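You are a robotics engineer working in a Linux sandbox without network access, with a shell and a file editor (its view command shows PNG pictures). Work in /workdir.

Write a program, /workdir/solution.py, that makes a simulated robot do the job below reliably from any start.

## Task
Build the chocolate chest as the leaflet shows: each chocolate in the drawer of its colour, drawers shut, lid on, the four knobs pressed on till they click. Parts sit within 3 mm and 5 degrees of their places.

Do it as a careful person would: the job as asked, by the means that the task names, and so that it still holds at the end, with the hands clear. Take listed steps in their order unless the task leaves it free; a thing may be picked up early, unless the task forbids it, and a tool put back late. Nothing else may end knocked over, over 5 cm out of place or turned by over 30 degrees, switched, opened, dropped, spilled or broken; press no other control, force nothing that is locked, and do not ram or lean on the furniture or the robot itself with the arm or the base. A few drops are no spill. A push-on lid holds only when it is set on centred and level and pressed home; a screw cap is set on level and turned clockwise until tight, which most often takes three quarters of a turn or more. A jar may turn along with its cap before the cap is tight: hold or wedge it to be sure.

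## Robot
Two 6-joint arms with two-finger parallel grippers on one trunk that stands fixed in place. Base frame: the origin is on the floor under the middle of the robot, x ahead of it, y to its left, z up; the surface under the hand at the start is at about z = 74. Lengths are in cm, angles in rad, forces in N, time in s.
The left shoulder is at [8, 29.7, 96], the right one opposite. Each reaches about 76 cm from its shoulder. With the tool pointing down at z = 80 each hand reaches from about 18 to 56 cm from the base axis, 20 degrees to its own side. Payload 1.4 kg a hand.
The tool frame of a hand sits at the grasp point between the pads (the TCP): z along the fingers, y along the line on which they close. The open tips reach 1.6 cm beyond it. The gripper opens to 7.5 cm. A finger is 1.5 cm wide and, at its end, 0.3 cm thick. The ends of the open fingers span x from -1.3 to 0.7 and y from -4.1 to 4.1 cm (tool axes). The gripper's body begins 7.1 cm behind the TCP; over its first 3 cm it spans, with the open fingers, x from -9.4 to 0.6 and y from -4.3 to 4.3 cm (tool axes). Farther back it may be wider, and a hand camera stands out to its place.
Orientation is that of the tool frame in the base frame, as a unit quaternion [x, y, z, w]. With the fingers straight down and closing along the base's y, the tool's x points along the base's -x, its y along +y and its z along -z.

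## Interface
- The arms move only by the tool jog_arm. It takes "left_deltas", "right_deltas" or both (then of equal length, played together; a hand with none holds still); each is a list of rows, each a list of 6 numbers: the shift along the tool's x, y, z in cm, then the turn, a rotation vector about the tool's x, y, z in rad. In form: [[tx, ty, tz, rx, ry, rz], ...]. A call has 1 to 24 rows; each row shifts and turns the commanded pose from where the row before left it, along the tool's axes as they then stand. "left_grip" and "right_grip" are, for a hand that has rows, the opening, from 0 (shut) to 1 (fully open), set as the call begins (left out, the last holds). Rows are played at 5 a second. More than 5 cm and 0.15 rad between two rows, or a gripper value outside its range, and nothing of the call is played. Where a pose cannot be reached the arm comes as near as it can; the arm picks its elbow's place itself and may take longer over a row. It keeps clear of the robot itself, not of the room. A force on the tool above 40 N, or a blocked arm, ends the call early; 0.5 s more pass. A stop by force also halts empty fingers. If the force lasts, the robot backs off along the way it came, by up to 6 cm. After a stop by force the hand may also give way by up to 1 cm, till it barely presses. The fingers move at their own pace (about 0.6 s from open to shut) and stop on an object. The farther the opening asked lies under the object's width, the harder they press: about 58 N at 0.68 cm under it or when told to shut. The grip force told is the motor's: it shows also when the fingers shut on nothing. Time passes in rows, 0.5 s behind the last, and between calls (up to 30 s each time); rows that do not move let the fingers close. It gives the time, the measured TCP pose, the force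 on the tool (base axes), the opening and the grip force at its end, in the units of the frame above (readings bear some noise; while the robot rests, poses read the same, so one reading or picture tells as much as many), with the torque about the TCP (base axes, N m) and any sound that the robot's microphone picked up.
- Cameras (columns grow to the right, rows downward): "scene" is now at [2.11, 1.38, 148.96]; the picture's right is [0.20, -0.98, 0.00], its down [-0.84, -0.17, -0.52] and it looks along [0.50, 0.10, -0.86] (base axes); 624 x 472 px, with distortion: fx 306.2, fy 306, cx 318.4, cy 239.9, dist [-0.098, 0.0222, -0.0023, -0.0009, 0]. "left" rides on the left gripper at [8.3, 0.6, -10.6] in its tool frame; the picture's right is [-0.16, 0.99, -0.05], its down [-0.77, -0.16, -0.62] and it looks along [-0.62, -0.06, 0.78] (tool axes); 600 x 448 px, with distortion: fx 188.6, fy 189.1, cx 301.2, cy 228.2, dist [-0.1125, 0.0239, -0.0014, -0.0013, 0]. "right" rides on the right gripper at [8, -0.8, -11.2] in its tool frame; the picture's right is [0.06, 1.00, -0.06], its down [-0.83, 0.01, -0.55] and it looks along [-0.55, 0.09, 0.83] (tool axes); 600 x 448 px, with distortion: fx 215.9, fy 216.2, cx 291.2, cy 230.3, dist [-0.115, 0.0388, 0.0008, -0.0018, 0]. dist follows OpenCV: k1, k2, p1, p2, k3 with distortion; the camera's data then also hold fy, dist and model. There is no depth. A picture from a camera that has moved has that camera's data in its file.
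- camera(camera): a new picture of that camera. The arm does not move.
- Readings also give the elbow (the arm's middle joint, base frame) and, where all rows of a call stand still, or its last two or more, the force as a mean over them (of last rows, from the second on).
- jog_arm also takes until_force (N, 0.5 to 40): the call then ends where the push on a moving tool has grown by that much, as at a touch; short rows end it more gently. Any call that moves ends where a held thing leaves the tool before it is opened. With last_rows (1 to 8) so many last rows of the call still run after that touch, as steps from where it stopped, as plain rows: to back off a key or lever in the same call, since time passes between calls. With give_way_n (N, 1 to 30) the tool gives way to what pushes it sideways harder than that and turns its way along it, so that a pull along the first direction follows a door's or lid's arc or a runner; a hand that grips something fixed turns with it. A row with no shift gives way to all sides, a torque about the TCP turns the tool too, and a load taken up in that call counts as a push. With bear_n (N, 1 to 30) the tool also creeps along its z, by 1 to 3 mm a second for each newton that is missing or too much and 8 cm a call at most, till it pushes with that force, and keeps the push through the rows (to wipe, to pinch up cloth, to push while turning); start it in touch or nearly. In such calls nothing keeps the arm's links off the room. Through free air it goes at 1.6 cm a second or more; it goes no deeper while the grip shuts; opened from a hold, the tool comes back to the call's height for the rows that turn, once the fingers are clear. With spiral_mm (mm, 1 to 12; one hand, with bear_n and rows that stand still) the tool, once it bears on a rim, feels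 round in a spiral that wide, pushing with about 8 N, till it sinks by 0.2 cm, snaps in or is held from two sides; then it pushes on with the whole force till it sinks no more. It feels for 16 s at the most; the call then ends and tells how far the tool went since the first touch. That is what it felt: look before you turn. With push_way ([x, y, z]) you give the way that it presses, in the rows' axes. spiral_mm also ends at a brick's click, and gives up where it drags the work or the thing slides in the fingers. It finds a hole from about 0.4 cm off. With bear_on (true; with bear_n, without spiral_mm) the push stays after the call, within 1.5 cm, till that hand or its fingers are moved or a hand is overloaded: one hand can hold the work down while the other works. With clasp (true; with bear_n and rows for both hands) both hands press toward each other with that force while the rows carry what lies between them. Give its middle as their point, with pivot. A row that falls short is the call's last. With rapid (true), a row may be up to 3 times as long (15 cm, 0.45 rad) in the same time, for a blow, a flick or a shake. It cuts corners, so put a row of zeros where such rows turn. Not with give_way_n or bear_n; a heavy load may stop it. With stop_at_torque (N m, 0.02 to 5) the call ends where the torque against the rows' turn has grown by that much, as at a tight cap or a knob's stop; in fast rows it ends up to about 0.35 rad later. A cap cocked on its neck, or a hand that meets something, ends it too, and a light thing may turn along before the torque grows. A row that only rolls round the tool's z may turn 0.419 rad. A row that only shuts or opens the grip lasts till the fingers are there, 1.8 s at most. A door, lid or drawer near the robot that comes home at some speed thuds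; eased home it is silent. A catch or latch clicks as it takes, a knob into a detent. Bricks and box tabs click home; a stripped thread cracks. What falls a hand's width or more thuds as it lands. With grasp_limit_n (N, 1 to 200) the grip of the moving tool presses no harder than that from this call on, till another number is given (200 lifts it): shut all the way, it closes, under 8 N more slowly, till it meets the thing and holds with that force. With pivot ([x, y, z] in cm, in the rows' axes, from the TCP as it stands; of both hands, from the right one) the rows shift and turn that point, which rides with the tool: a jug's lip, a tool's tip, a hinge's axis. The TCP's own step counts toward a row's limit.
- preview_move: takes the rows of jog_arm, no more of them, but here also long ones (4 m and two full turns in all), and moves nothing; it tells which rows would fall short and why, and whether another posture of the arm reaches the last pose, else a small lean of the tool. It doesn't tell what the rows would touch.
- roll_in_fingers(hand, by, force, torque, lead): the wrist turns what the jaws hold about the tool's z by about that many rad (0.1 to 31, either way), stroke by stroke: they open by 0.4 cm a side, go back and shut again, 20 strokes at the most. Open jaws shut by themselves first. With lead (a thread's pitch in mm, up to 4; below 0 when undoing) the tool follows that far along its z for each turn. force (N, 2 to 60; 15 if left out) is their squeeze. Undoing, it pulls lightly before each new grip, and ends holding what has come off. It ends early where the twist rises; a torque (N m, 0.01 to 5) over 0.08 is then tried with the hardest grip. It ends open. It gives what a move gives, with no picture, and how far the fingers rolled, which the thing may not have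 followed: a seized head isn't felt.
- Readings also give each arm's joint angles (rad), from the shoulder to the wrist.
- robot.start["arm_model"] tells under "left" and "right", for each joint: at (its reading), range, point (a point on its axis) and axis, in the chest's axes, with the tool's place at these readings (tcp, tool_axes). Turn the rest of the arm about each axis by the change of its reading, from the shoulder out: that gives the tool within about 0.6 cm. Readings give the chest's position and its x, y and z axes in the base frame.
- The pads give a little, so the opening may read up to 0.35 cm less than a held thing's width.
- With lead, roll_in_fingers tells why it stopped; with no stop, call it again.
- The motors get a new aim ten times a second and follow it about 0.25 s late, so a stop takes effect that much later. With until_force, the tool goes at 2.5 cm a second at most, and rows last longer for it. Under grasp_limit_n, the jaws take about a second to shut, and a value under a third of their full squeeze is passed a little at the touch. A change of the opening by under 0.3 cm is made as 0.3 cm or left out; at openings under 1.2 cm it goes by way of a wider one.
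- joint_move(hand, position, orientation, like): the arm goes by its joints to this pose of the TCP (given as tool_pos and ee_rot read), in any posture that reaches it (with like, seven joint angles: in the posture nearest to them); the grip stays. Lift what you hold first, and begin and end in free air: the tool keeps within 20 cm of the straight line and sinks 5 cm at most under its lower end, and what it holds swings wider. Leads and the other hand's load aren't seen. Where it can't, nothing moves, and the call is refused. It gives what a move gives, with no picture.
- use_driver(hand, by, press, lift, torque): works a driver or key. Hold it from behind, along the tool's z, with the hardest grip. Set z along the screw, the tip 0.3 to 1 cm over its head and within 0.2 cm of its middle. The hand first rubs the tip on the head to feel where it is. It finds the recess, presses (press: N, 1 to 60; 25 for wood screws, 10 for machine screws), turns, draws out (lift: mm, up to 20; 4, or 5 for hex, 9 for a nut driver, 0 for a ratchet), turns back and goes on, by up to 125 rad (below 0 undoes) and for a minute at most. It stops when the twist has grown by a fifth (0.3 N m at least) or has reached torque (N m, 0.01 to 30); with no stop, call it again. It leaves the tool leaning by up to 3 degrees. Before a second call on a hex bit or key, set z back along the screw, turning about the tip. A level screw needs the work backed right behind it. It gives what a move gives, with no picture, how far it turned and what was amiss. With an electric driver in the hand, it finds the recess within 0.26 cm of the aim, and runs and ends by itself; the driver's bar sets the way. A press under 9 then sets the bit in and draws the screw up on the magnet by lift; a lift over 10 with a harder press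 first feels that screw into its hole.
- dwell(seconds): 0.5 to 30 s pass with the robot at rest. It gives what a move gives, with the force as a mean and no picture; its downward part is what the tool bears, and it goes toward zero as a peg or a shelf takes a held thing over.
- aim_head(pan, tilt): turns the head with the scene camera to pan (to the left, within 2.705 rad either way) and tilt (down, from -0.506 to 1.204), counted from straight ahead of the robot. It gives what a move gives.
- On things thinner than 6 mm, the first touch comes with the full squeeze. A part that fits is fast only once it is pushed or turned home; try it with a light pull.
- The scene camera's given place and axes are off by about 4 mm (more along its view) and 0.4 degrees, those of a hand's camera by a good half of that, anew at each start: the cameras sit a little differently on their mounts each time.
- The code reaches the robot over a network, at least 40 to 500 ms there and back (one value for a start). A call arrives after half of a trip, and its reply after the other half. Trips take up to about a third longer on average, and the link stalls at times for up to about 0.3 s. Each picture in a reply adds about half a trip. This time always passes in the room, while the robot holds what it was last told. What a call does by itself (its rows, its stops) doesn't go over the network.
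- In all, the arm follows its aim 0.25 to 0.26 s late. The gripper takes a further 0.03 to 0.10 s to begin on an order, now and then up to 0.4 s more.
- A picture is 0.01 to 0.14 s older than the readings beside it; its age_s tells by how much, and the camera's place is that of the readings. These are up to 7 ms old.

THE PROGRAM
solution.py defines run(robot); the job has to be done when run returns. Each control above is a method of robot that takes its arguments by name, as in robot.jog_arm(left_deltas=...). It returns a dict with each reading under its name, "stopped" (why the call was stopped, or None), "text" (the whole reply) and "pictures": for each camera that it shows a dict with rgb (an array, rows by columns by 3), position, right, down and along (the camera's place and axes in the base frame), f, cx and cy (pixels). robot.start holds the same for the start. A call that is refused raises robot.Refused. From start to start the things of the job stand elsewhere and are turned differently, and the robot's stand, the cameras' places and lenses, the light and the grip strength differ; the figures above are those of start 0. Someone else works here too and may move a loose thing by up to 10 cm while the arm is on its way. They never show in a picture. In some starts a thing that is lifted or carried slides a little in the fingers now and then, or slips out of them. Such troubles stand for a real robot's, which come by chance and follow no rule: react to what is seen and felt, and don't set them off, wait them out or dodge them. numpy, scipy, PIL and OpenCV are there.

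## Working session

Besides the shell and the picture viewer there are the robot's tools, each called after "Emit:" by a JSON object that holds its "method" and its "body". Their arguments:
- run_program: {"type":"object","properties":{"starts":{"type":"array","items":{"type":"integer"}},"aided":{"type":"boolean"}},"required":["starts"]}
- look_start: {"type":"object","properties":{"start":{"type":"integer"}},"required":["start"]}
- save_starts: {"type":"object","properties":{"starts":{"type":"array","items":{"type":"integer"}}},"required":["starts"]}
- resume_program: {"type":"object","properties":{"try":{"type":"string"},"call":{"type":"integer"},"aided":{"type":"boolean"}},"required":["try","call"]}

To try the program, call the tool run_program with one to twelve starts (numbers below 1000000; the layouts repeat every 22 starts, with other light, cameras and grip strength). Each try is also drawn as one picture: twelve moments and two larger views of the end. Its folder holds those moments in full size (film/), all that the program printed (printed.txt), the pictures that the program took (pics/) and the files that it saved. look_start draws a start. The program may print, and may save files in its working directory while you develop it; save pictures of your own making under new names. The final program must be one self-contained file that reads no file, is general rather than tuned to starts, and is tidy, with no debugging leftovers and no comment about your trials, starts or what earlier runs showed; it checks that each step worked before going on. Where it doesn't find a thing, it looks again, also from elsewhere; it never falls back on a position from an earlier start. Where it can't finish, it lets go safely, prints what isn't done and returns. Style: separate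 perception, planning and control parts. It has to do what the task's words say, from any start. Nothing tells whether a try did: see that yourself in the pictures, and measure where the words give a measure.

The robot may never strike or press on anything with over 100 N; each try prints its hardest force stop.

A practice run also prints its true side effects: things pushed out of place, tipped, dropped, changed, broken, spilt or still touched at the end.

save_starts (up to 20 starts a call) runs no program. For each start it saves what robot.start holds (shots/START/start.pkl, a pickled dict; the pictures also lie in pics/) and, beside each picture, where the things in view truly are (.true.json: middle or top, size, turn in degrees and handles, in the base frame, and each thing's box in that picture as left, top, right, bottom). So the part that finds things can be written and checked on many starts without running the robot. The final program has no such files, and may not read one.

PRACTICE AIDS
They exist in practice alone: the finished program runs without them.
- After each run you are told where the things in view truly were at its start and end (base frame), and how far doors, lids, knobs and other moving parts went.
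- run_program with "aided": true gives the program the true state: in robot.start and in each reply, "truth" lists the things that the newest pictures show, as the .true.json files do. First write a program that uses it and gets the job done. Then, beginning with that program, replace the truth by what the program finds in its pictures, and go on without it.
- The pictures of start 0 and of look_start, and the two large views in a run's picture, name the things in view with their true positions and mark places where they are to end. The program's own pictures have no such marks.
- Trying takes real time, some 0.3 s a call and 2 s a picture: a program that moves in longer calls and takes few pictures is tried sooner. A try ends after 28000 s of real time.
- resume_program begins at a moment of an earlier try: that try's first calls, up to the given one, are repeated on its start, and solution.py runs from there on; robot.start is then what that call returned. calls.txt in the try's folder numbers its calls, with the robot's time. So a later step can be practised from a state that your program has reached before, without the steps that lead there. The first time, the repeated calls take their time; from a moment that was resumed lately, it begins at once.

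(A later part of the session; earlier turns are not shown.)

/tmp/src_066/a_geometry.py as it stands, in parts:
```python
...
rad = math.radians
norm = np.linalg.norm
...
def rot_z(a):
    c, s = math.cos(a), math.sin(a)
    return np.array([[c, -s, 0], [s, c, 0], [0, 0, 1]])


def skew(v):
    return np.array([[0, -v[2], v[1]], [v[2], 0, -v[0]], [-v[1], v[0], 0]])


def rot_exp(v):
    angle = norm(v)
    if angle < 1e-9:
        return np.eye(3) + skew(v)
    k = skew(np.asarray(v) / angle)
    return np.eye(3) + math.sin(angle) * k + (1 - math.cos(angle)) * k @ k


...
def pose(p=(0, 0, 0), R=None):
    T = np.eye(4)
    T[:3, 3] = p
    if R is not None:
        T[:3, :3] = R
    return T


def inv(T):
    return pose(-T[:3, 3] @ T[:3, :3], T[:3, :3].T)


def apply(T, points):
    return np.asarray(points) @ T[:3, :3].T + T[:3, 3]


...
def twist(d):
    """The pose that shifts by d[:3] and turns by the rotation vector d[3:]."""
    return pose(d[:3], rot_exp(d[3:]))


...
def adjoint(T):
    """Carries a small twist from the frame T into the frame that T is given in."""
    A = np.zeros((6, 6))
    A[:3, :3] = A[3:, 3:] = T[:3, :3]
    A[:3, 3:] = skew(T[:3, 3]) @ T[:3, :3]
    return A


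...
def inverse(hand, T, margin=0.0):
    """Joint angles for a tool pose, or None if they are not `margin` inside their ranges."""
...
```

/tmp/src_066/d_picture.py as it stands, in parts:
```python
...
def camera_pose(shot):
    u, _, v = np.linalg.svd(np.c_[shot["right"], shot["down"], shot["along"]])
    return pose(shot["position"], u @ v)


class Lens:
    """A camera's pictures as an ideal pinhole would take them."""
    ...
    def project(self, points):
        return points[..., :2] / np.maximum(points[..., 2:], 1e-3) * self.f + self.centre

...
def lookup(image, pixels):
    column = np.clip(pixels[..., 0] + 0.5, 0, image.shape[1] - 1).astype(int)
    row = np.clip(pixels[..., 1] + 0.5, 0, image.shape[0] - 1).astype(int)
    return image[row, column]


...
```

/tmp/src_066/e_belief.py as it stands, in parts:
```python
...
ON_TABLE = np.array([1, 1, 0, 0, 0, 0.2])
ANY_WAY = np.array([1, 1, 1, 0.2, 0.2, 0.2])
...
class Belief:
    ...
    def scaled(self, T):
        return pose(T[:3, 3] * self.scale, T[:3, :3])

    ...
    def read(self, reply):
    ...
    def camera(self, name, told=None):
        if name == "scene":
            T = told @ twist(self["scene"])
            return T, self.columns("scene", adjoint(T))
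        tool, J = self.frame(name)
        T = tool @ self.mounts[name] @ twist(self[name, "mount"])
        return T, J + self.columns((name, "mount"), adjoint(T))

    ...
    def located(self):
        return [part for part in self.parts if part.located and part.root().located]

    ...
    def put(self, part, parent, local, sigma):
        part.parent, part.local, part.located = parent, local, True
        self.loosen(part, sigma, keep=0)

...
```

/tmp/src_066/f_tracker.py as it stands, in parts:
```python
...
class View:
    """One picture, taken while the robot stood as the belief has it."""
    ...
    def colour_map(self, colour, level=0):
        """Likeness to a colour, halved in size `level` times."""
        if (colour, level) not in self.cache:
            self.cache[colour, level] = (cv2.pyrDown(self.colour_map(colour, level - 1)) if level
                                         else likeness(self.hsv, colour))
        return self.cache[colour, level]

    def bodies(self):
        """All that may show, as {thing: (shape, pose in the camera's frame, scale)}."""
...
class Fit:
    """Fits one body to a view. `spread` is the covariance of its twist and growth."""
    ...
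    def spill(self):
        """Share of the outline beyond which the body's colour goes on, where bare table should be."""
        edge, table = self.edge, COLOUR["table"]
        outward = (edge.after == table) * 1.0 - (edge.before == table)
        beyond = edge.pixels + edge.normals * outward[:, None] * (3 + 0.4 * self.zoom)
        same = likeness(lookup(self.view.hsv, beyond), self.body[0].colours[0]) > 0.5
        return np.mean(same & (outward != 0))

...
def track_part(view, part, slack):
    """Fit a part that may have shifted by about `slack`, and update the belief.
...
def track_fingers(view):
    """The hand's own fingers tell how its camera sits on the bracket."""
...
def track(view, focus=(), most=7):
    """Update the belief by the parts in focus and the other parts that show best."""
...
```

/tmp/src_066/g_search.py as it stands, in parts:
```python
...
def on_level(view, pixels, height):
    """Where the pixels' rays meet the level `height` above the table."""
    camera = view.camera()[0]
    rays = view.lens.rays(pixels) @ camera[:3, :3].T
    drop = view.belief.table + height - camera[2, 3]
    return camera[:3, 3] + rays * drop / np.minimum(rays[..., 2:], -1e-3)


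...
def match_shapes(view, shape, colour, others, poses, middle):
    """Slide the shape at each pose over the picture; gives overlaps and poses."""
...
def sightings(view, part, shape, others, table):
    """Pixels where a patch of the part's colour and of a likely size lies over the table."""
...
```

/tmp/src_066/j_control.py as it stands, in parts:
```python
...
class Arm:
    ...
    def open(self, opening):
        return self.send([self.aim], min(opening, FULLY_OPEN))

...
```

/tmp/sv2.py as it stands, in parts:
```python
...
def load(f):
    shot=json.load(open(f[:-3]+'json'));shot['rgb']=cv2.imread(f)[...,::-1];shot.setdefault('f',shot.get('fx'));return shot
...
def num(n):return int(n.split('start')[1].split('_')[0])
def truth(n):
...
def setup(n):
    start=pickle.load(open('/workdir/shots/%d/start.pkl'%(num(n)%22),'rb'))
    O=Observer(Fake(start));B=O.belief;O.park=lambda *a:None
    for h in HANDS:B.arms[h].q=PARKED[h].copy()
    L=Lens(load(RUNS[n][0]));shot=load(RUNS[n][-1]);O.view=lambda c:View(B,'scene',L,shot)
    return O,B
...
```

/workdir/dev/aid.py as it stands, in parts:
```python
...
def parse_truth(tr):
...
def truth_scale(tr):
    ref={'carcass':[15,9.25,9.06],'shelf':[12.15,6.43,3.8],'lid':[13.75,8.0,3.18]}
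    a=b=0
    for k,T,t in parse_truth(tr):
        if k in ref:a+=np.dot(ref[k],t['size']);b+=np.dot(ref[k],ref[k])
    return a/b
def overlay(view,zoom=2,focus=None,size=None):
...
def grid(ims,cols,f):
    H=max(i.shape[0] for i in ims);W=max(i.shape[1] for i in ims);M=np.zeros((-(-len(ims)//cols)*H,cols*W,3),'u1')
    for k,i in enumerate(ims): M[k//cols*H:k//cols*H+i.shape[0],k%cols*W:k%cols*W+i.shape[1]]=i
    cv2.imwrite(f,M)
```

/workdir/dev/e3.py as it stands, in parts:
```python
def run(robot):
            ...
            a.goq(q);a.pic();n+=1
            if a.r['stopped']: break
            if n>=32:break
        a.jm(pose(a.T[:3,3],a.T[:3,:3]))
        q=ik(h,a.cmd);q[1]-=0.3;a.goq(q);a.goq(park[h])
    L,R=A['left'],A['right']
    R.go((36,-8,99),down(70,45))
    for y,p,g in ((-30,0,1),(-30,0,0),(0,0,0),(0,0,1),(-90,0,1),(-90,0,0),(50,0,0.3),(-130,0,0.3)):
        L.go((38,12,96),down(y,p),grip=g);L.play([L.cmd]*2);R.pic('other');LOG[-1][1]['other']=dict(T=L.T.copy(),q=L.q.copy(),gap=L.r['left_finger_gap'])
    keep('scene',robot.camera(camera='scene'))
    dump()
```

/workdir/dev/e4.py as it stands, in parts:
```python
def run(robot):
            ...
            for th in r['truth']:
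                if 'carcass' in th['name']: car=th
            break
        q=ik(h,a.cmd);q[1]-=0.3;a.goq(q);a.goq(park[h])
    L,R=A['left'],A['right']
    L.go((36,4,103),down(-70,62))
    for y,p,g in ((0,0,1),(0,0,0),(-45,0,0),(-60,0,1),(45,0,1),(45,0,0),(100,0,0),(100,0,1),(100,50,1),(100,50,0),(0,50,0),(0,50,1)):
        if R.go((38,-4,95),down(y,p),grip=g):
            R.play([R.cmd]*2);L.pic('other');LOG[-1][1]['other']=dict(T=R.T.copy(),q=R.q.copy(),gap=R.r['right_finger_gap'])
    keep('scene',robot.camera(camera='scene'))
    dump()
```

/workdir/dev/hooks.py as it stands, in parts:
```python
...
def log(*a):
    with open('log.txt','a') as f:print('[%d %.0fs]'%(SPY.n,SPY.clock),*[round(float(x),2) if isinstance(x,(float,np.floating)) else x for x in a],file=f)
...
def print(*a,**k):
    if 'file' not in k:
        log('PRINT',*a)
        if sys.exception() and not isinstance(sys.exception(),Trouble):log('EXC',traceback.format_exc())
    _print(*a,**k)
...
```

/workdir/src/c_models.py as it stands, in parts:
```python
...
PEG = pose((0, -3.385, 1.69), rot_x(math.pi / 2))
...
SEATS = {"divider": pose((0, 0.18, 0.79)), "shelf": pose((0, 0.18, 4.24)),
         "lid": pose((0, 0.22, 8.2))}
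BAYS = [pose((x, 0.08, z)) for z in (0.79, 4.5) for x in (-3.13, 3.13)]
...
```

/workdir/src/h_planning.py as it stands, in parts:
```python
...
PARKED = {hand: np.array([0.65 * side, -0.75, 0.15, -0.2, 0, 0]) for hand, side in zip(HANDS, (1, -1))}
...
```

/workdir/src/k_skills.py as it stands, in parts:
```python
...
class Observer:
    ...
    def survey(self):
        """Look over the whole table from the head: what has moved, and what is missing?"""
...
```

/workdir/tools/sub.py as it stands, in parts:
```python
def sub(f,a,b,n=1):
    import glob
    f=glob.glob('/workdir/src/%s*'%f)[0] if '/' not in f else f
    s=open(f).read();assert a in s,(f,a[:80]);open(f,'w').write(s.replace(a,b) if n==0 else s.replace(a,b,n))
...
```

```bash
cd /workdir; cat > /tmp/sv3.py <<'EOF'
__name__='x'
exec(open('/tmp/sv2.py').read())
ims=[]
for n in sys.argv[1:]:
    O,B=setup(n);v=O.survey();tr=truth(n)
    for k,U,t in tr:
        if not(k=='knob' or 'choc' in k) or any(p.name==k and norm((B.pose(p)-U)[:2,3])<2.5 for p in B.located()):continue
        p=[p for p in B.parts if p.name==k and not p.located][0]
        others=list(v.bodies().values());back=inv(v.camera()[0]);px=v.lens.project(apply(back,np.r_[U[:2,3],B.table+1]))
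        S=[s for s in sightings(v,p,p.shape,others,O.table) if norm(s-px)<12];txt='no sighting'
        if S:
            px=S[0];m=on_level(v,S[0],p.shape.middle[2]);ov,T=match_shapes(v,p.shape,p.colour,others,[pose(m-p.shape.middle*B.scale)],m)[0]
            loose=np.vstack([adjoint(back@pose(m))*[0.6,0.6,0.3,0.01,0.01,0.12],np.zeros(6)])
            f=Fit(v,(p.shape,back@T,B.scale),others,loose@loose.T+np.diag([0]*6+[B.cov[0,0]]))
            txt='ov %.2f sup %.2f fill %.2f shown %.2f n %d'%(ov,f.support,f.fill,f.shown,len(f.across))+(' spill %.2f'%f.spill() if f.surface is not None else '')
        print(n,k,txt,lookup(v.hsv,px).round(2))
        x,y=px.astype(int);ims.append(np.vstack([cv2.resize(a[y-15:y+15,x-15:x+15].clip(0,255).astype('u1'),None,fx=4,fy=4,interpolation=cv2.INTER_NEAREST) for a in (v.image[...,::-1],np.dstack([v.colour_map(p.colour)*255]*3))]))
grid(ims,9,'/tmp/ov.png')
EOF
python3 /tmp/sv3.py 040_start12 041_start14 044_start23 044_start24 046_start46 046_start47 052_start45 055_start58 056_start65 065_start1003 067_start1014 068_start404; head -9 runs/046_start48/calls.txt | tr '\n' ';'
```

```text
040_start12 green chocolate ov 0.83 sup 0.52 fill 0.58 shown 1.00 n 29 spill 0.00 [131.47   0.75  75.71]
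041_start14 blue chocolate ov 0.86 sup 0.78 fill 0.64 shown 1.00 n 26 spill 0.00 [208.18   0.74 106.47]
044_start23 blue chocolate ov 0.87 sup 0.95 fill 0.90 shown 1.00 n 30 spill 0.00 [215.9    0.72 112.74]
044_start24 green chocolate ov 0.86 sup 1.00 fill 0.73 shown 1.00 n 30 spill 0.00 [135.64   0.65  90.81]
044_start24 knob no sighting [332.74   0.26 124.93]
046_start46 knob ov 0.33 sup 1.00 fill 0.58 shown 0.54 n 8 spill 0.00 [ 41.55   0.5  116.69]
046_start47 blue chocolate ov 0.87 sup 0.55 fill 0.56 shown 1.00 n 28 spill 0.00 [215.4    0.73 136.42]
052_start45 purple chocolate ov 0.87 sup 0.11 fill 0.75 shown 1.00 n 36 spill 0.00 [280.12   0.64 128.71]
055_start58 knob ov 0.41 sup 1.00 fill 0.62 shown 1.00 n 13 spill 0.00 [52.35  0.51 89.55]
055_start58 knob ov 0.41 sup 1.00 fill 0.62 shown 1.00 n 12 spill 0.00 [51.88  0.48 93.82]
056_start65 knob ov 0.36 sup 1.00 fill 0.50 shown 1.00 n 14 spill 0.00 [ 57.35   0.45 113.35]
056_start65 knob ov 0.39 sup 1.00 fill 0.55 shown 1.00 n 14 spill 0.00 [ 56.83   0.44 118.2 ]
056_start65 knob ov 0.39 sup 1.00 fill 0.62 shown 1.00 n 14 spill 0.00 [57.19  0.51 96.89]
056_start65 knob ov 0.44 sup 1.00 fill 0.61 shown 1.00 n 15 spill 0.00 [ 55.65   0.45 127.91]
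065_start1003 blue chocolate ov 0.88 sup 1.00 fill 1.00 shown 1.00 n 31 spill 0.00 [214.46   0.72 141.32]
067_start1014 knob ov 0.44 sup 0.75 fill 0.74 shown 0.60 n 8 spill 0.00 [ 40.18   0.52 109.85]
068_start404 blue chocolate ov 0.85 sup 1.00 fill 0.86 shown 1.00 n 26 spill 0.00 [219.05   0.76 110.1 ]
1 0.9 s joint_move;2 1.8 s joint_move;3 4.5 s jog_arm;4 7.7 s jog_arm;5 9.3 s aim_head;6 9.5 s camera;7 10.9 s aim_head;8 11.1 s camera;9 14.4 s joint_move;
```

View /tmp/ov.png

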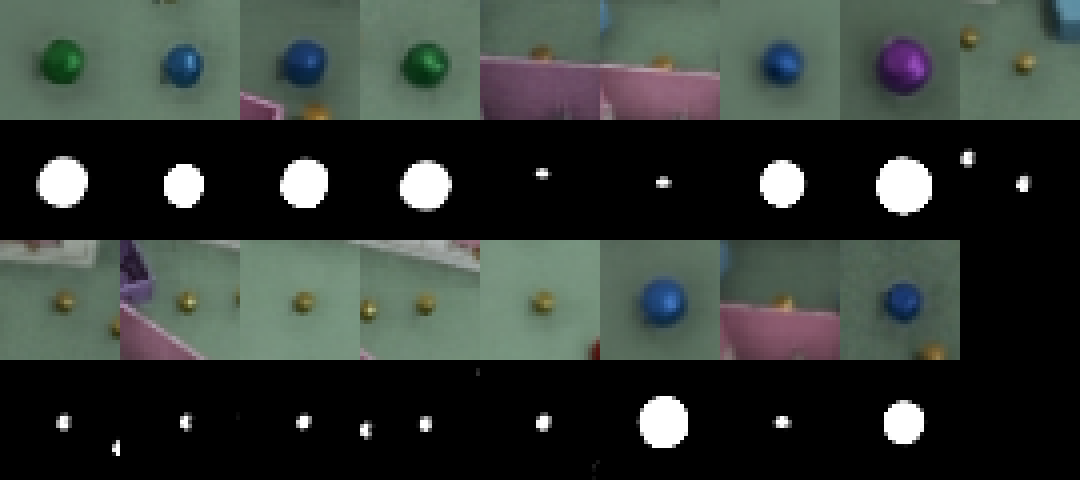

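```bash
cd /workdir; grep -n "^def twist" -A14 src/a_geometry.py; grep -n "twist(" src/*.py | grep -v untwist; grep -n "^def pixel_jacobian" -A12 src/d_picture.py; cat > /tmp/mv.py <<'EOF'
exec(open('/workdir/dev/lib2.py').read())
import re
for d in sorted(glob.glob('/workdir/runs/05[0-8]_*')+glob.glob('/workdir/runs/06[79]_*')+glob.glob('/workdir/runs/0[7-9]*')):
    if not os.path.exists(d+'/log.txt'):continue
    picks=[(int(m[1]),m[2]) for l in open(d+'/log.txt') if (m:=re.match(r'\[(\d+) \d+s\] PICK (.*?) (left|right)',l))]
    gaps=[int(m[1]) for l in open(d+'/log.txt') if (m:=re.match(r'\[(\d+) \d+s\] gap ',l))]
    held=[(g,[p for p in picks if p[0]<=g][-1][1]) for g in gaps if picks and picks[0][0]<=g]
    last={};out=[]
    for f in sorted(glob.glob(d+'/ov/*.pkl'),key=lambda f:int(f.split('/')[-1][:-4])):
        n=int(f.split('/')[-1][:-4])
        for k,T,t in parse_truth(pickle.load(open(f,'rb'))[-1] or []):
            if k=='knob':continue
            c=np.array(t['centre'])
            if k in last and norm(c-last[k][1])>2.5 and not any(g<=n and h==k for g,h in held):
                out.append('%s %d-%d %.0fcm (%s)'%(k,last[k][0],n,norm(c-last[k][1]),','.join(p[1] for i,p in enumerate(picks) if p[0]<=n and (i+1==len(picks) or picks[i+1][0]>last[k][0]))))
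            last[k]=n,c
    if out:print(d[14:],out)
EOF
python3 /tmp/mv.py | cut -c1-250
```

```text
85:def twist(d):
86-    """The pose that shifts by d[:3] and turns by the rotation vector d[3:]."""
87-    return pose(d[:3], rot_exp(d[3:]))
88-
89-
90-def untwist(T):
91-    return np.concatenate([T[:3, 3], rot_log(T[:3, :3])])
92-
93-
94-def adjoint(T):
95-    """Carries a small twist from the frame T into the frame that T is given in."""
96-    A = np.zeros((6, 6))
97-    A[:3, :3] = A[3:, 3:] = T[:3, :3]
98-    A[:3, 3:] = skew(T[:3, 3]) @ T[:3, :3]
99-    return A
src/a_geometry.py:85:def twist(d):
src/a_geometry.py:112:    return [A @ twist(d * (i + 1) / count) for i in range(count)]
src/e_belief.py:170:            T = told @ twist(self["scene"])
src/e_belief.py:173:        T = tool @ self.mounts[name] @ twist(self[name, "mount"])
src/f_tracker.py:89:        return shape, twist(self.change[:6]) @ T, scale * (1 + self.change[6])
252:def pixel_jacobian(lens, points, origin):
253-    """How pixels move with a twist in the camera's frame, and with growth about `origin`."""
254-    x, y, z = points.T
255-    zero = np.zeros_like(z)
256-    shift = lens.f * np.stack([np.c_[1 / z, zero, -x / z ** 2], np.c_[zero, 1 / z, -y / z ** 2]], 1)
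257-    turn = np.cross(points[:, None], shift)
258-    return np.concatenate([shift, turn, shift @ (points - origin)[:, :, None]], axis=2)
052_start47 ['carcass 20-23 6cm ()']
055_start57 ['blue chocolate 398-400 6cm (blue chocolate,blue chocolate)']
055_start58 ['lid 32-35 8cm ()']
056_start62 ['lid 105-111 3cm ()']
058_start1006 ['green chocolate 262-269 6cm (blue drawer,green chocolate,green chocolate)']
069_start404 ['carcass 31-34 8cm ()']
```

```bash
cd /workdir; python3 - <<'EOF'
exec(open('/workdir/tools/sub.py').read())
sub('a','''def untwist(T):''','''def screw(d):
    """The pose that the twist d leads to if shift and turn go on together."""
    k = skew(d[3:])
    return pose((np.eye(3) + k / 2 + k @ k / 6) @ d[:3], rot_exp(d[3:]))


def untwist(T):''')
sub('f','twist(self.change[:6]) @ T','screw(self.change[:6]) @ T')
EOF
python3 /tmp/sv2.py | grep -v start48; cat src/e_belief.py; tail -n +6 dev/lib2.py | cut -c1-220
```

```text
64
044_start23 1 ['miss red chocolate']
044_start24 2 ['miss knob']
045_start23 1 ['miss red chocolate']
046_start45 1 ['miss red chocolate']
046_start46 2 ['miss knob']
051_start45 1 ['miss red chocolate']
052_start45 1 ['miss red chocolate']
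055_start58 14 ['miss knob', 'miss knob']
056_start65 21 ['miss knob', 'miss knob', 'miss knob', 'miss knob']
066_start1014 2 ['miss knob']
067_start1014 2 ['miss knob']


# =============================================================================
# Perception 2: one Kalman filter over the parts' poses and the robot's own errors
# =============================================================================

ON_TABLE = np.array([1, 1, 0, 0, 0, 0.2])
ANY_WAY = np.array([1, 1, 1, 0.2, 0.2, 0.2])
ON_RUNNERS = np.array([0.3, 1, 0.1, 0.03, 0.02, 0.08])
ON_PADS = np.array([1, 0.05, 1, 0.01, 0.25, 0.01])
HEAD_DOUBT = np.array([0.35, 0.35, 0.5, 0.006, 0.006, 0.006])
JOINT_PLAY = 0.0034
JOINT_DRIFT = np.array([1.5, 1.2, 1.2, 2.0, 2.0, 2.5]) / 1000


class Part:
    """A thing on the table (parent None), in a hand (parent is its name) or on another part.

    `tumbled`: it may lie on any face. `fast`: it has clicked on. `haunt`: a seat (parent, pose)
    in which to look for it first if it is lost. `glimpses`: how it seemed to lie in the last views.
    """

    def __init__(self, kind, flavour=None):
        self.kind, self.flavour = kind, flavour
        self.name = f"{flavour} {kind}" if flavour else kind
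        self.shape = shape_of(kind, flavour)
        self.colour = COLOUR[flavour or MAIN_COLOUR.get(kind, "gold")]
        self.is_round = kind in ("chocolate", "knob")
        self.parent, self.local = None, np.eye(4)
        self.located, self.facing = False, 0.0
        self.tumbled, self.fast, self.haunt, self.glimpses = False, False, None, []

    def lineage(self):
        """The part, the part that it sits in, and so on."""
        return [self, *(self.parent.lineage() if isinstance(self.parent, Part) else ())]

    def root(self):
        return self.lineage()[-1]


def nudged(T, d):
    """T shifted and turned about its own origin, along the axes that it is given in."""
    return pose(T[:3, 3] + d[:3], rot_exp(d[3:]) @ T[:3, :3])


class Belief:
    def __init__(self, start):
        self.mean, self.cov, self.slots = np.zeros(0), np.zeros((0, 0)), {}
        self.parts, self.walls, self.arms, self.mounts = [], [], {}, {}
        self.declare("scale", [0.05], [0.98])
        self.declare("table", [0.8], [TABLE_HEIGHT])
        self.declare("scene", HEAD_DOUBT)
        for hand in HANDS:
            self.declare((hand, "offset"), [0.015] * 3 + [0.05] * 3)
            self.declare((hand, "play"), [0.001] * 6, [-JOINT_PLAY] + [-0.0007] * 5)
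            self.declare((hand, "sag"), [0.0015] * 3 + [0.003] * 3)
            self.declare((hand, "drift"), JOINT_DRIFT)
            self.declare((hand, "base"), [1.2] * 3 + [0.006, 0.012, 0], [0, 0, 0, 0, -0.01, 0])
            self.declare((hand, "mount"), [0.18] * 3 + [0.004] * 3)
        self.read(start)
        for hand in HANDS:
            told = forward(hand, self.arms[hand].q)
            self.mounts[hand] = inv(told) @ camera_pose(start["pictures"][hand])
            T, J = self.frame(hand)
            self.update((adjoint(pose(-T[:3, 3])) @ J)[:3], np.eye(3) / 0.7 ** 2,
                        (told[:3, 3] - T[:3, 3]) / 0.7 ** 2)

    def declare(self, name, sigma, mean=None):
        size, extra = len(self.mean), len(sigma)
        self.slots[name] = slice(size, size + extra)
        self.mean = np.append(self.mean, np.zeros(extra) if mean is None else mean)
        self.cov = np.pad(self.cov, (0, extra))
        self.loosen(name, sigma)

    def __getitem__(self, name):
        return self.mean[self.slots[name]]

    @property
    def scale(self):
        return self["scale"][0]

    @property
    def table(self):
        return self["table"][0]

    def scaled(self, T):
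        return pose(T[:3, 3] * self.scale, T[:3, :3])

    def loosen(self, name, sigma, keep=1.0):
        slot = self.slots[name]
        self.cov[slot] *= keep
        self.cov[:, slot] *= keep
        self.cov[slot, slot] += np.diag(np.square(sigma))

    def update(self, J, information, pull):
        """Take in a measurement of J @ change, given as information matrix and vector."""
        cross = self.cov @ J.T
        gain = cross @ np.linalg.inv(np.eye(len(J)) + information @ J @ cross)
        self.mean += gain @ pull
        self.cov -= gain @ information @ cross.T
        self.cov = (self.cov + self.cov.T) / 2
        for part in self.parts:
            part.local = nudged(part.local, self[part])
            self[part][:] = 0

    # The robot

    def read(self, reply):
        for hand in HANDS:
            q = read_joints(hand, reply)
            last = self.arms.get(hand, SimpleNamespace(q=q, play=np.zeros(6)))
            self.arms[hand] = SimpleNamespace(
                q=q, gap=reply[hand + "_finger_gap"],
                play=np.clip(last.play + (q - last.q) / JOINT_PLAY, -1, 1))
            travel = abs(q - last.q).max()
            keep = math.exp(-travel / 0.2 - 0.08 * (travel > 0.002))
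            self[hand, "drift"][:] *= keep
            self.loosen((hand, "drift"), JOINT_DRIFT * math.sqrt(1 - keep ** 2), keep)

    @staticmethod
    def joint_terms(hand, q, play):
        load = gravity_torques(hand, q)
        sag = np.concatenate([load[:3] - [0, 7, 6], np.tanh(load[3:] / 0.1)])
        return {"offset": 1, "drift": 1, "play": play, "sag": sag}

    def joint_error(self, hand, q, play=0):
        return sum(self[hand, name] * k for name, k in self.joint_terms(hand, q, play).items())

    def base_error(self, hand):
        return nudged(pose(ARM_BASE[hand]), self[hand, "base"]) @ pose(-ARM_BASE[hand])

    def tool_at(self, hand, q):
        """Where the tool truly is when the motors stand at q, leaving out the small errors."""
        return self.base_error(hand) @ forward(hand, q + self[hand, "offset"])

    def motors_for(self, hand, T, margin=0.0):
        """The reverse of tool_at; None if the pose is out of reach."""
        q = inverse(hand, inv(self.base_error(hand)) @ T, -0.2)
        if q is None:
            return None
        q = q - self[hand, "offset"]
        return q if joint_room(q) > margin else None

    def columns(self, name, block):
        J = np.zeros((len(block), len(self.mean)))
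        J[:, self.slots[name]] = block
        return J

    def frame(self, thing):
        """The pose of the table, a hand or a part, and how it moves with the state."""
        if thing is None:
            return pose(Z * self.table), self.columns("table", np.eye(6)[:, 2:3])
        if isinstance(thing, Part):
            carrier, J = self.frame(thing.parent)
            T = carrier @ thing.local
            return T, J + self.columns(thing, adjoint(pose(T[:3, 3], carrier[:3, :3])))
        arm = self.arms[thing]
        terms = self.joint_terms(thing, arm.q, arm.play)
        T, points, axes = chain(thing, arm.q + sum(self[thing, n] * k for n, k in terms.items()))
        screws = np.vstack([np.cross(points, axes).T, axes.T])
        J = sum(self.columns((thing, name), screws * k) for name, k in terms.items())
        return (self.base_error(thing) @ T,
                J + self.columns((thing, "base"), adjoint(pose(ARM_BASE[thing]))))

    def pose(self, thing):
        return self.frame(thing)[0]

    def camera(self, name, told=None):
        if name == "scene":
            T = told @ twist(self["scene"])
            return T, self.columns("scene", adjoint(T))
        tool, J = self.frame(name)
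        T = tool @ self.mounts[name] @ twist(self[name, "mount"])
        return T, J + self.columns((name, "mount"), adjoint(T))

    def robot_bodies(self, hand, q=None, gap=None):
        """Gripper, camera and links as (shape, pose, scale), as they are or at motor angles q."""
        arm = self.arms[hand]
        tool = self.pose(hand) if q is None else self.tool_at(hand, q)
        links = link_poses(hand, (arm.q if q is None else q) + self[hand, "offset"])
        return [(gripper_shape(round(max(arm.gap if gap is None else gap, 0) * 50) / 50), tool, 1),
                (CAMERA_SHAPE, tool @ self.mounts[hand], 1)] + [
                    (shape, self.base_error(hand) @ T, 1) for shape, T in links]

    # The parts

    def add_part(self, kind, flavour=None):
        part = Part(kind, flavour)
        self.parts.append(part)
        self.declare(part, np.zeros(6))
        return part

    def located(self):
        return [part for part in self.parts if part.located and part.root().located]

    def family(self, part, without=()):
        """The part and all that it carries."""
        return [part] + [kin for child in self.parts
                         if child.parent is part and child.located and child not in without
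                         for kin in self.family(child, without)]

    def pieces(self, part, without=()):
        """The shapes of a part's family, and their poses on that part at scale 1."""
        poses = {kin: inv(self.pose(part)) @ self.pose(kin) for kin in self.family(part, without)}
        return [(kin.shape, pose(T[:3, 3] / self.scale, T[:3, :3])) for kin, T in poses.items()]

    def put(self, part, parent, local, sigma):
        part.parent, part.local, part.located = parent, local, True
        self.loosen(part, sigma, keep=0)

    def lose(self, part):
        """From now on the part's pose only tells where it was last."""
        self.attach(part, None)
        part.located, part.tumbled, part.fast, part.glimpses = False, True, False, []

    def attach(self, part, parent):
        """Let the part ride on another parent from now on, without moving it."""
        (T, J), (carrier, carrier_J) = self.frame(part), self.frame(parent)
        change = np.eye(len(self.mean))
        change[self.slots[part]] = adjoint(inv(pose(T[:3, 3], carrier[:3, :3]))) @ (J - carrier_J)
        self.cov = change @ self.cov @ change.T
        part.parent, part.local = parent, inv(carrier) @ T
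def from_truth(s):
    st=pickle.load(open('/workdir/shots/%d/start.pkl'%s,'rb'));B=Belief(st);seen=[];P={}
    tr=[]
    for f in sorted(glob.glob('/workdir/shots/%d/pics/*.true.json'%s)):
        t=json.load(open(f));tr+=t.get('things',t) if isinstance(t,dict) else t
    B['scale'][0]=truth_scale(tr);L=parse_truth(tr);B['table'][0]=np.median([T[2,3] for k,T,t in L])
    for k,T,t in L:
        if (k,t['centre']) in seen:continue
        seen.append((k,t['centre']));p=B.add_part(*k.split()[::-1]);P[k if k!='knob' else 'knob%d'%sum(a=='knob' for a,_ in seen)]=p
        T=T.copy();T[2,3]=STAND_FLOOR*(k=='divider');B.put(p,None,T,np.zeros(6))
        if k=='divider':P['stand']=B.add_part('stand');B.put(P['stand'],None,shifted(T,-Z*STAND_FLOOR),np.zeros(6))
    for h in HANDS:B.arms[h].q=PARKED[h]
    return B,P
TABLE=np.array([[16,-42],[95,-42],[95,75],[16,75]],'f4')
def load_ck(run,name):
    run=sorted(glob.glob('/workdir/runs/%s*'%run))[0]
    t=[l for l in open(run+'/log.txt') if l.strip().endswith('CHECKPOINT '+name)][-1];t=float(t.split()[1][:-2])
    class U(pickle.Unpickler):
        def persistent_load(s,n):return globals()[n]
    for f in sorted(glob.glob('/workdir/ck/*.pkl'),key=lambda f:(round(abs(float(os.path.basename(f).split('_')[0])-t)-.01),abs(os.path.getmtime(f)-os.path.getmtime(run+'/log.txt')))):
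        job,n,_=U(open(f,'rb')).load()
        if n==name:
            for p in job.belief.parts:p.shape=shape_of(p.kind,p.flavour)
            return job
def picture(run,c):
    d=pickle.load(open(run+'/ov/%03d.pkl'%c,'rb'));cam,gain,told,mat,gap,items=d[:6]
    js={f:json.load(open(f)) for f in glob.glob(run+'/pics/*%s.json'%cam) if c<=int(os.path.basename(f).split('_')[0])<c*1.3+20}
    f=min([f for f in js if norm(np.array(js[f]['position'])-told[:3,3])<0.05],key=lambda f:abs(int(cv2.imread(f[:-4]+'png').sum(dtype='i8'))-d[6]))
    shot=dict(js[f]);shot['rgb']=cv2.imread(f[:-4]+'png')[...,::-1];shot.setdefault('f',shot.get('fx'))
    L=Lens(shot);L.gain=gain;return L,L.develop(shot['rgb']),mat,items
_ST=None
class Old(View):
    def bodies(s):return {**View.bodies(s),**s.extra}
@lru_cache(maxsize=3)
def _index(run):return [(f,np.array(json.load(open(f))['position'])) for f in glob.glob(run+'/pics/*.json') if 'true' not in f]
_LENS={}
def old_view(run,c):
    global _ST
    run='/workdir/runs/'+run;d=pickle.load(open(run+'/ov/%03d.pkl'%c,'rb'));cam,gain,told,mat,gap,items,sm,C,truth=d
    f=min([f for f,p in _index(run) if cam in os.path.basename(f) and norm(p-told[:3,3])<0.05],key=lambda f:abs(int(cv2.imread(f[:-4]+'png').sum(dtype='i8'))-sm))
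    shot=json.load(open(f));shot['rgb']=cv2.imread(f[:-4]+'png')[...,::-1];shot.setdefault('f',shot.get('fx'))
    if (run,cam) not in _LENS:_LENS[run,cam]=Lens(shot)
    L=_LENS[run,cam];L.gain=gain
    _ST=_ST or pickle.load(open('/workdir/shots/0/start.pkl','rb'));B=Belief(_ST)
    for h in HANDS:B.arms[h].q=PARKED[h]
    B['table'][0]=(C@mat)[2,3]-MAT;B.loosen('table',[0.02],0);B.loosen('scale',[0.002],0);B.loosen('scene',[.08]*3+[.003]*3,0)
    v=Old(B,'scene',L,shot);v.told=C;v.extra={};v.P={};v.cam=cam;v.truth=parse_truth(truth or []);v.was={}
    for k,T,s,good,fitted,foc in items:
        if isinstance(k,str):v.extra['own']=(gripper_shape(round(max(gap,0)*50)/50),T,1);continue
        B['scale'][0]=s;p=B.add_part(*k);B.put(p,None,shifted(C@T,-Z*B.table),ON_TABLE*.05);n=p.name
        while n in v.P:n+='+'
        v.P[n]=p;v.was[p]=(good,fitted,foc)
    return v
```

```bash
cd /workdir; cat > /tmp/rp.py <<'EOF'
__name__='x'
exec(open('/tmp/sv2.py').read())
run='068_start417';d='/workdir/runs/'+run+'/pics/'
O,B=setup(run);O.survey()
start=pickle.load(open('/workdir/shots/21/start.pkl','rb'))
fs=sorted(glob.glob(d+'*_left.png'),key=lambda f:int(os.path.basename(f).split('_')[0]));no=lambda f:int(os.path.basename(f).split('_')[0])
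s0=load(fs[0]);L=Lens(s0);print({k:v for k,v in s0.items() if k!='rgb'})
EOF
python3 /tmp/rp.py
```

```text
{'position': [20.46, 27.42, 110.91], 'right': [0.107, 0.9919, 0.0699], 'down': [0.8239, -0.1277, 0.5521], 'along': [0.5566, -0.0015, -0.8309], 'f': 231.5, 'cx': 282.0, 'cy': 226.5, 'fy': 231.0, 'dist': [-0.0911, 0.0103, 0.0016, -0.0003, 0], 'model': 'radial', 'age_s': 0.028}
```

Emit:
{"method": "save_starts", "body": {"starts": [417,404]}}

```text
shots/417: start.pkl, pics/000_scene.true.json, pics/000_right.true.json, pics/000_left.true.json
shots/404: start.pkl, pics/000_scene.true.json, pics/000_right.true.json, pics/000_left.true.json
```

```bash
cd /workdir; grep -n "^def read_joints" -A8 src/a_geometry.py; cat > /tmp/rp.py <<'EOF'
__name__='x'
exec(open('/tmp/sv2.py').read().replace("%(num(n)%22),'rb'","%num(n),'rb'"))
np.set_printoptions(suppress=True,precision=1,linewidth=200)
run='068_start417';d='/workdir/runs/'+run+'/pics/'
O,B=setup(run);O.survey()
no=lambda f:int(os.path.basename(f).split('_')[0]);fs=sorted(glob.glob(d+'*_left.png'),key=no)
L=Lens(load(fs[0]))
def mm(T):return (untwist(T)*([10]*3+[57.3]*3)).round(1)
def see(f,gap):
    global read_joints
    s=load(f);q=inverse('left',camera_pose(s)@inv(B.mounts['left']),-0.3)
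    read_joints=lambda h,r:q if h=='left' else PARKED[h]
    B.read({'left_finger_gap':gap,'right_finger_gap':7.5});return View(B,'left',L,s)
for f in fs[1:6]:
    v=see(f,7.5);track_fingers(v);track(v)
print(B.scale,truth_scale(json.load(open('/workdir/shots/417/pics/000_scene.true.json'))) if 0 else '',L.gain)
for p in B.parts:p.located=False
B.put(O.carcass,None,pose((40.4,-6,0),rot_z(rad(-139))),ON_TABLE*1.5)
S={}
for k in ('divider','shelf','lid'):S[getattr(O,k)]=B.scaled(SEATS[k])
for fl,T in zip(('green','blue','purple','red'),BAYS):S[O.drawers[fl]]=B.scaled(T)
for p,T in S.items():B.put(p,O.carcass,T,ANY_WAY*0.03)
red=O.drawers['red'];ims=[]
for f in fs:
    n=no(f)
    if not 940<=n<=int(sys.argv[1]):continue
    v=see(f,1.62)
    if norm(B.pose('left')[:3,3]-B.pose(red)[:3,3])>10:continue
    if n==940:
        for k,fl in zip(O.knobs,('green','blue')):B.put(k,O.drawers[fl],B.scaled(PEG),ANY_WAY*.01)
        track_part(v,O.carcass,2.0);track_part(v,O.carcass,.5)
    track(v,(red,O.carcass));F=v.fits[red];C=v.fits[O.carcass]
    print(n,'red %d %.2f %.2f %.2f'%(F.good,F.support,F.fill,F.shown),mm(inv(S[red])@red.local),'peg',(apply(red.local,PEG[:3,3]*B.scale)-apply(S[red],PEG[:3,3]*B.scale))*10,'car %d %.2f %.2f'%(C.good,C.support,C.fill))
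    if str(n) in sys.argv[2:]:ims.append(overlay(v,3,red,170))
if ims:grid(ims,2,'/tmp/ov.png')
EOF
python3 /tmp/rp.py 1080 940 968
```

```text
170:def read_joints(hand, reply):
171-    """The six joint angles, counted alike for both arms and refined by the finer tool reading."""
172-    sign, angles = -1 if hand == "left" else 1, reply[hand + "_joint angles"]
173-    q = np.array([sign * angles[0], angles[1], angles[3] - QUARTER, angles[4] - QUARTER,
174-                  sign * (QUARTER - angles[5]), -sign * angles[6]])
175-    T, told = forward(hand, q), Rotation.from_quat(reply[hand + "_ee_rot"]).as_matrix()
176-    weights = np.array([0.05] * 3 + [0.8] * 3)
177-    error = np.r_[reply[hand + "_tool_pos"] - T[:3, 3], rot_log(told @ T[:3, :3].T)] * weights
178-    J = jacobian(hand, q) * weights[:, None]
0.9176812274243871  [1.  1.  1.1]
940 red 1 0.56 0.84 0.91 [ 0.1 -0.1  0.   0.   0.   0. ] peg [ 0.1 -0.1  0. ] car 1 0.65 0.79
950 red 1 0.72 0.65 0.67 [ 0.1 -0.1  0.3  0.   0.   0. ] peg [ 0.1 -0.1  0.3] car 1 0.71 0.77
956 red 1 0.65 0.64 0.70 [ 0.1 -0.1  0.4 -0.1  0.   0. ] peg [ 0.1 -0.1  0.4] car 1 0.71 0.75
961 red 1 0.67 0.63 0.66 [ 0.1 -0.1  0.4 -0.2  0.   0. ] peg [ 0.2 -0.   0.5] car 1 0.71 0.76
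966 red 1 0.70 0.63 0.68 [ 0.2 -0.1  0.4 -0.3  0.   0. ] peg [ 0.2 -0.   0.6] car 1 0.71 0.78
968 red 1 0.70 0.66 0.70 [ 0.2 -0.1  0.4 -0.4  0.1  0.1] peg [ 0.3 -0.   0.6] car 1 0.74 0.79
977 red 1 0.67 0.64 0.69 [ 0.2 -0.2  0.4 -0.4  0.1  0.1] peg [ 0.3 -0.   0.6] car 1 0.70 0.80
979 red 1 0.64 0.78 0.85 [ 0.3 -0.2  0.4 -0.4  0.1  0.1] peg [ 0.3 -0.1  0.7] car 1 0.66 0.77
987 red 1 0.81 0.62 0.68 [-0.  -4.8  2.1  0.5 -0.2 -0.6] peg [-0.4 -4.9  1.9] car 1 0.68 0.79
991 red 1 0.90 0.61 0.66 [-0.1 -5.5  2.2  0.3 -0.  -0.4] peg [-0.4 -5.6  2. ] car 1 0.70 0.77
993 red 1 0.84 0.62 0.71 [-0.1 -5.6  2.2  0.2 -0.  -0.4] peg [-0.3 -5.6  2.1] car 1 0.76 0.77
1003 red 1 0.71 0.63 0.69 [-0.  -5.6  2.2  0.2 -0.  -0.5] peg [-0.3 -5.7  2.1] car 1 0.73 0.82
1005 red 1 0.72 0.82 0.84 [-0.  -5.9  2.3  0.2 -0.  -0.5] peg [-0.3 -5.9  2.2] car 1 0.67 0.78
1013 red 1 0.75 0.58 0.62 [ 0.  -5.8  2.3  0.2 -0.  -0.5] peg [-0.3 -5.9  2.2] car 1 0.71 0.79
1018 red 1 0.77 0.56 0.60 [ 0.  -5.8  2.3  0.2 -0.1 -0.6] peg [-0.3 -5.8  2.2] car 1 0.71 0.79
1023 red 1 0.81 0.58 0.64 [ 0.2 -5.7  2.3  0.2 -0.1 -0.7] peg [-0.3 -5.7  2.2] car 1 0.79 0.80
1027 red 1 0.76 0.57 0.64 [ 0.2 -5.7  2.4  0.4 -0.1 -0.7] peg [-0.2 -5.8  2.2] car 1 0.76 0.77
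1029 red 1 0.88 0.62 0.68 [ 0.2 -5.8  2.4  0.3 -0.  -0.7] peg [-0.2 -5.9  2.2] car 1 0.68 0.77
1038 red 1 0.82 0.62 0.70 [ 0.2 -5.8  2.4  0.3 -0.1 -0.7] peg [-0.2 -5.9  2.2] car 1 0.74 0.76
1040 red 1 0.71 0.76 0.80 [ 0.3 -5.9  2.4  0.3 -0.1 -0.8] peg [-0.2 -5.9  2.3] car 1 0.69 0.79
1048 red 1 0.82 0.62 0.67 [ 0.3 -5.9  2.4  0.3 -0.1 -0.9] peg [-0.2 -6.   2.3] car 1 0.75 0.79
1050 red 1 0.80 0.62 0.63 [ 0.3 -5.9  2.5  0.3 -0.1 -1. ] peg [-0.2 -6.   2.3] car 1 0.73 0.77
1052 red 1 0.73 0.62 0.66 [ 0.4 -5.9  2.5  0.3 -0.1 -1. ] peg [-0.2 -5.9  2.3] car 1 0.69 0.78
1062 red 1 0.84 0.60 0.62 [ 0.4 -5.9  2.5  0.3 -0.1 -1. ] peg [-0.2 -5.9  2.3] car 1 0.72 0.79
1064 red 1 0.81 0.75 0.79 [ 0.4 -5.9  2.5  0.3 -0.1 -1. ] peg [-0.2 -6.   2.3] car 1 0.68 0.76
1072 red 1 0.91 0.59 0.63 [ 0.4 -6.   2.5  0.3 -0.1 -1. ] peg [-0.2 -6.   2.3] car 1 0.79 0.81
1074 red 1 0.85 0.56 0.62 [ 0.3 -6.   2.5  0.3 -0.1 -1. ] peg [-0.2 -6.1  2.3] car 1 0.71 0.78
1076 red 1 0.78 0.56 0.61 [ 0.3 -6.1  2.5  0.2 -0.1 -1. ] peg [-0.2 -6.1  2.3] car 1 0.72 0.79
1078 red 1 0.86 0.64 0.66 [ 0.3 -6.1  2.5  0.2 -0.1 -1. ] peg [-0.2 -6.1  2.4] car 1 0.64 0.78
```

View /tmp/ov.png

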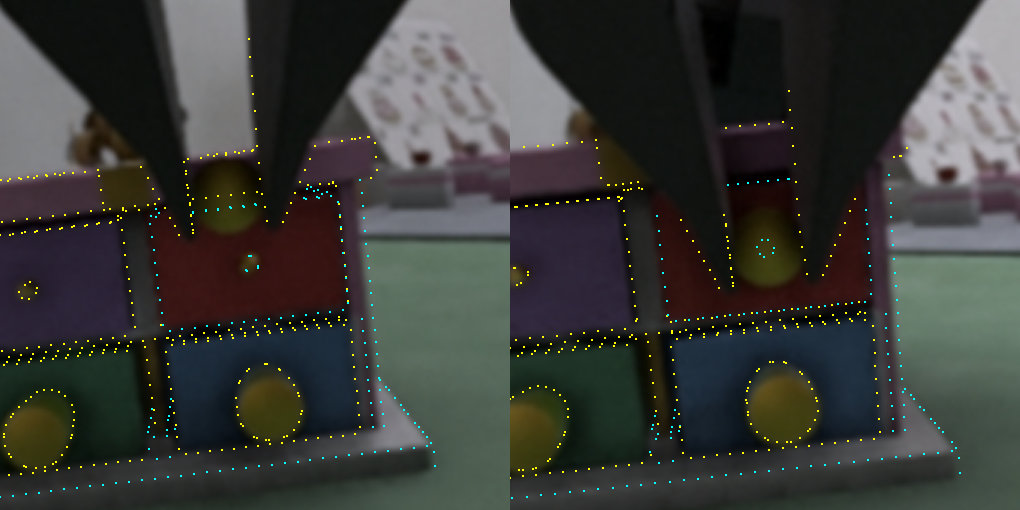

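```bash
cd /workdir; python3 - <<'EOF'
exec(open('/workdir/dev/lib2.py').read())
j=json.load(open('/workdir/shots/417/pics/000_scene.true.json'));j=j if isinstance(j,list) else j['things'];print(truth_scale(j),[ (k,T[2,3]) for k,T,t in parse_truth(j)][:3])
EOF
grep -n "CHECKPOINT -1" -B1 runs/069_start417/log.txt; awk '/CHECKPOINT 12/,/CHECKPOINT 13/' runs/069_start417/log.txt | grep -v glide | cut -c1-230 | head -30; python3 tools/ov.py 069_start417 3 170 2 $(awk '/CHECKPOINT 12/,/CHECKPOINT 13/' runs/069_start417/log.txt | grep "look l.*red drawer" | sed 's/^\[\([0-9]*\).*/\1/' | sed -n '1p;3p')
```

```text
0.9208110439552512 [('carcass', np.float64(74.0)), ('divider', np.float64(74.6)), ('shelf', np.float64(74.0))]
13-[40 78s] 0.92 74.09
14:[41 80s] CHECKPOINT -1
[791 1247s] CHECKPOINT 12
[795 1257s] PICK knob right round [0.   0.   1.65] 45 0 at [61.1 -4.6  0. ] 0 up [0. 0. 1.]
[798 1262s] look r [ 0.2  0.5  0.5 -0.2  0.1  0.1] 3 | knob 1 1.00 0.97 1.00 [-0. -0.  0.  0.  0.  0.]
[800 1265s] look r [ 0.   0.2  0.2 -0.   0.  -0.1] 3 | knob 1 1.00 0.99 1.00 [-0.  0.  0.  0.  0.  0.]
[802 1268s] gap 1.48 of 1.57 50.8
[804 1270s] look r [ 0.4  0.2  0.5 -0.1 -0.  -0. ] 3 | knob 1 0.91 1.00 0.98 [ 0.1 -0.2  0.5 -0.2 -0.3 -0. ]
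[804 1270s] SETDOWN knob [36. 24.] 30 [0. 0. 1.]
[809 1279s] look r [ 0.7  0.1 -0.  -0.   0.2 -0. ] 2 | knob 1 1.00 1.00 0.98 [ 0.1  0.1 -0.1 -0.1  0.2  0. ]
[815 1287s] look r [-0.2 -0.1  0.2  0.  -0.  -0. ] 2 | knob 1 1.00 1.00 1.00 [-0.6  0.4 -0.  -0.  -0.   0. ]
[818 1299s] PICK knob left round [0.   0.   1.65] -40 0 at [36. 24.  0.] 30 up [-0. -0.  1.]
[821 1304s] look l [-0.1  0.2  0.5 -0.3 -0.1  0. ] 3 | knob 1 0.97 1.00 1.00 [ 0.2  0.1  0.  -0.  -0.   0. ]
[823 1307s] look l [-0.1  0.  -0.1 -0.  -0.  -0. ] 1 | knob 1 1.00 1.00 1.00 [-0.  0.  0.  0.  0. -0.]
[825 1310s] gap 1.48 of 1.57 50.5
[827 1312s] look l [-0.  0. -0. -0. -0. -0.] 1 | knob 1 0.97 1.00 0.97 [-0.2 -0.1 -0.1 -0.1  0.  -0. ]
[832 1322s] look l [ 0.2 -0.2 -0.5  0.1  0.   0. ] 2 | carcass 1 0.78 0.79 0.91 [ 0.  0. -0. -0.  0.  0.] | knob 1 1.00 1.00 0.96 [-0.   0.1  0.2  0.2 -0.1 -0. ]
[833 1322s] look l [ 0.   0.  -0.1  0.  -0.   0. ] 3 | knob 1 0.98 1.00 0.96 [-0.   0.1  0.2  0.2 -0.1 -0. ] | red drawer 1 0.61 0.94 0.82 [ 0.  -0.   0.1 -0.1  0.   0. ] | carcass 1 0.81 0.79 0.80 [-0. -0. -0.  0. -0. -0.]
[836 1330s] look r [ 0.2  0.3  0.4 -0.  -0.   0.1] 3 | carcass 1 0.91 0.94 1.00 [ 0. -0.  0. -0.  0.  0.]
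[838 1333s] look r [-0.2  0.2  0.2  0.   0.   0. ] 3 | carcass 1 0.91 0.95 1.00 [ 0. -0.  0. -0.  0.  0.]
[842 1339s] look l [-0.5  0.1 -0.  -0.  -0.1 -0. ] 3 | knob 1 1.00 1.00 0.96 [ 0.1  0.   0.   0.1 -0.3 -0. ] | red drawer 1 0.94 0.88 0.45 [-0.1 -0.   0.  -0.1  0.  -0.1] | carcass 1 0.78 0.78 0.78 [-0. -0. -0.  0. -0. -0.]
[844 1342s] look l [-0.1 -0.1 -0.1  0.  -0.   0. ] 3 | knob 1 1.00 1.00 0.96 [ 0.1  0.   0.   0.1 -0.3  0. ] | red drawer 1 0.97 0.91 0.44 [-0.  -0.   0.  -0.1 -0.  -0. ] | carcass 1 0.79 0.76 0.79 [ 0.  0.  0.  0. -0. -0.]
[844 1342s] STEER knob [0.05 0.85] True [ 0.2 -0.6 -0.5] [-0.3 -0.6 -0.5] F [-1. -1. -0.]
[846 1344s] look l [-0.1 -0.1 -0.2  0.  -0.   0. ] 3 | knob 1 1.00 1.00 0.96 [ 0.1  0.   0.   0.1 -0.4 -0. ] | red drawer 1 1.00 0.93 0.45 [-0.  -0.   0.  -0.1  0.  -0. ] | carcass 1 0.79 0.80 0.78 [ 0.  0.  0.  0. -0. -0.]
[846 1344s] STEER knob [ 0.12 -0.15] True [-0.4 -2.8 -1.6] [-0.3 -2.8 -1.6] F [-2.  2.  0.]
[847 1347s] CLASP 4.0 True 0 [-1.6 -0.1  0.   0.2 -0.2 -0.1] [ 1.6 -0.2  0.4  0.1  0.3 -0. ] [-2.  2. -0.] [ 3. -2. -0.]
[848 1348s] TEXT heard: snap
[848 1348s] CLASP 7.0 True 1 [-2.9 -0.4  0.3  0.1 -0.4 -0.1] [ 3.1 -0.6  1.3  0.2  0.5  0.1] [-4.  4. -1.] [ 4. -3.  0.]
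[849 1351s] CLASP 0.0 True 1 [-1.2 -0.3  0.1  0.2 -0.1 -0.1] [-0.2 -1.3  0.1  0.1  0.   0.2] [-1. -1.  1.] [-0. -0. -0.]
[852 1354s] look l [-0.1  0.   0.  -0.   0.  -0. ] 3 | knob 1 0.95 1.00 1.00 [-0.2 -0.6  0.7  0.2 -0.1 -0. ] | red drawer 1 0.72 0.91 0.75 [-0. -0. -0. -0. -0. -0.] | carcass 1 0.80 0.80 0.82 [-0. -0.  0.  0. -0. -0.]
[852 1354s] INSERTED knob [ 0.4 -0.4  0.7  0.2 -0.  60. ]
[852 1354s] TRUE knob [0.  0.8 0.9] 90
```

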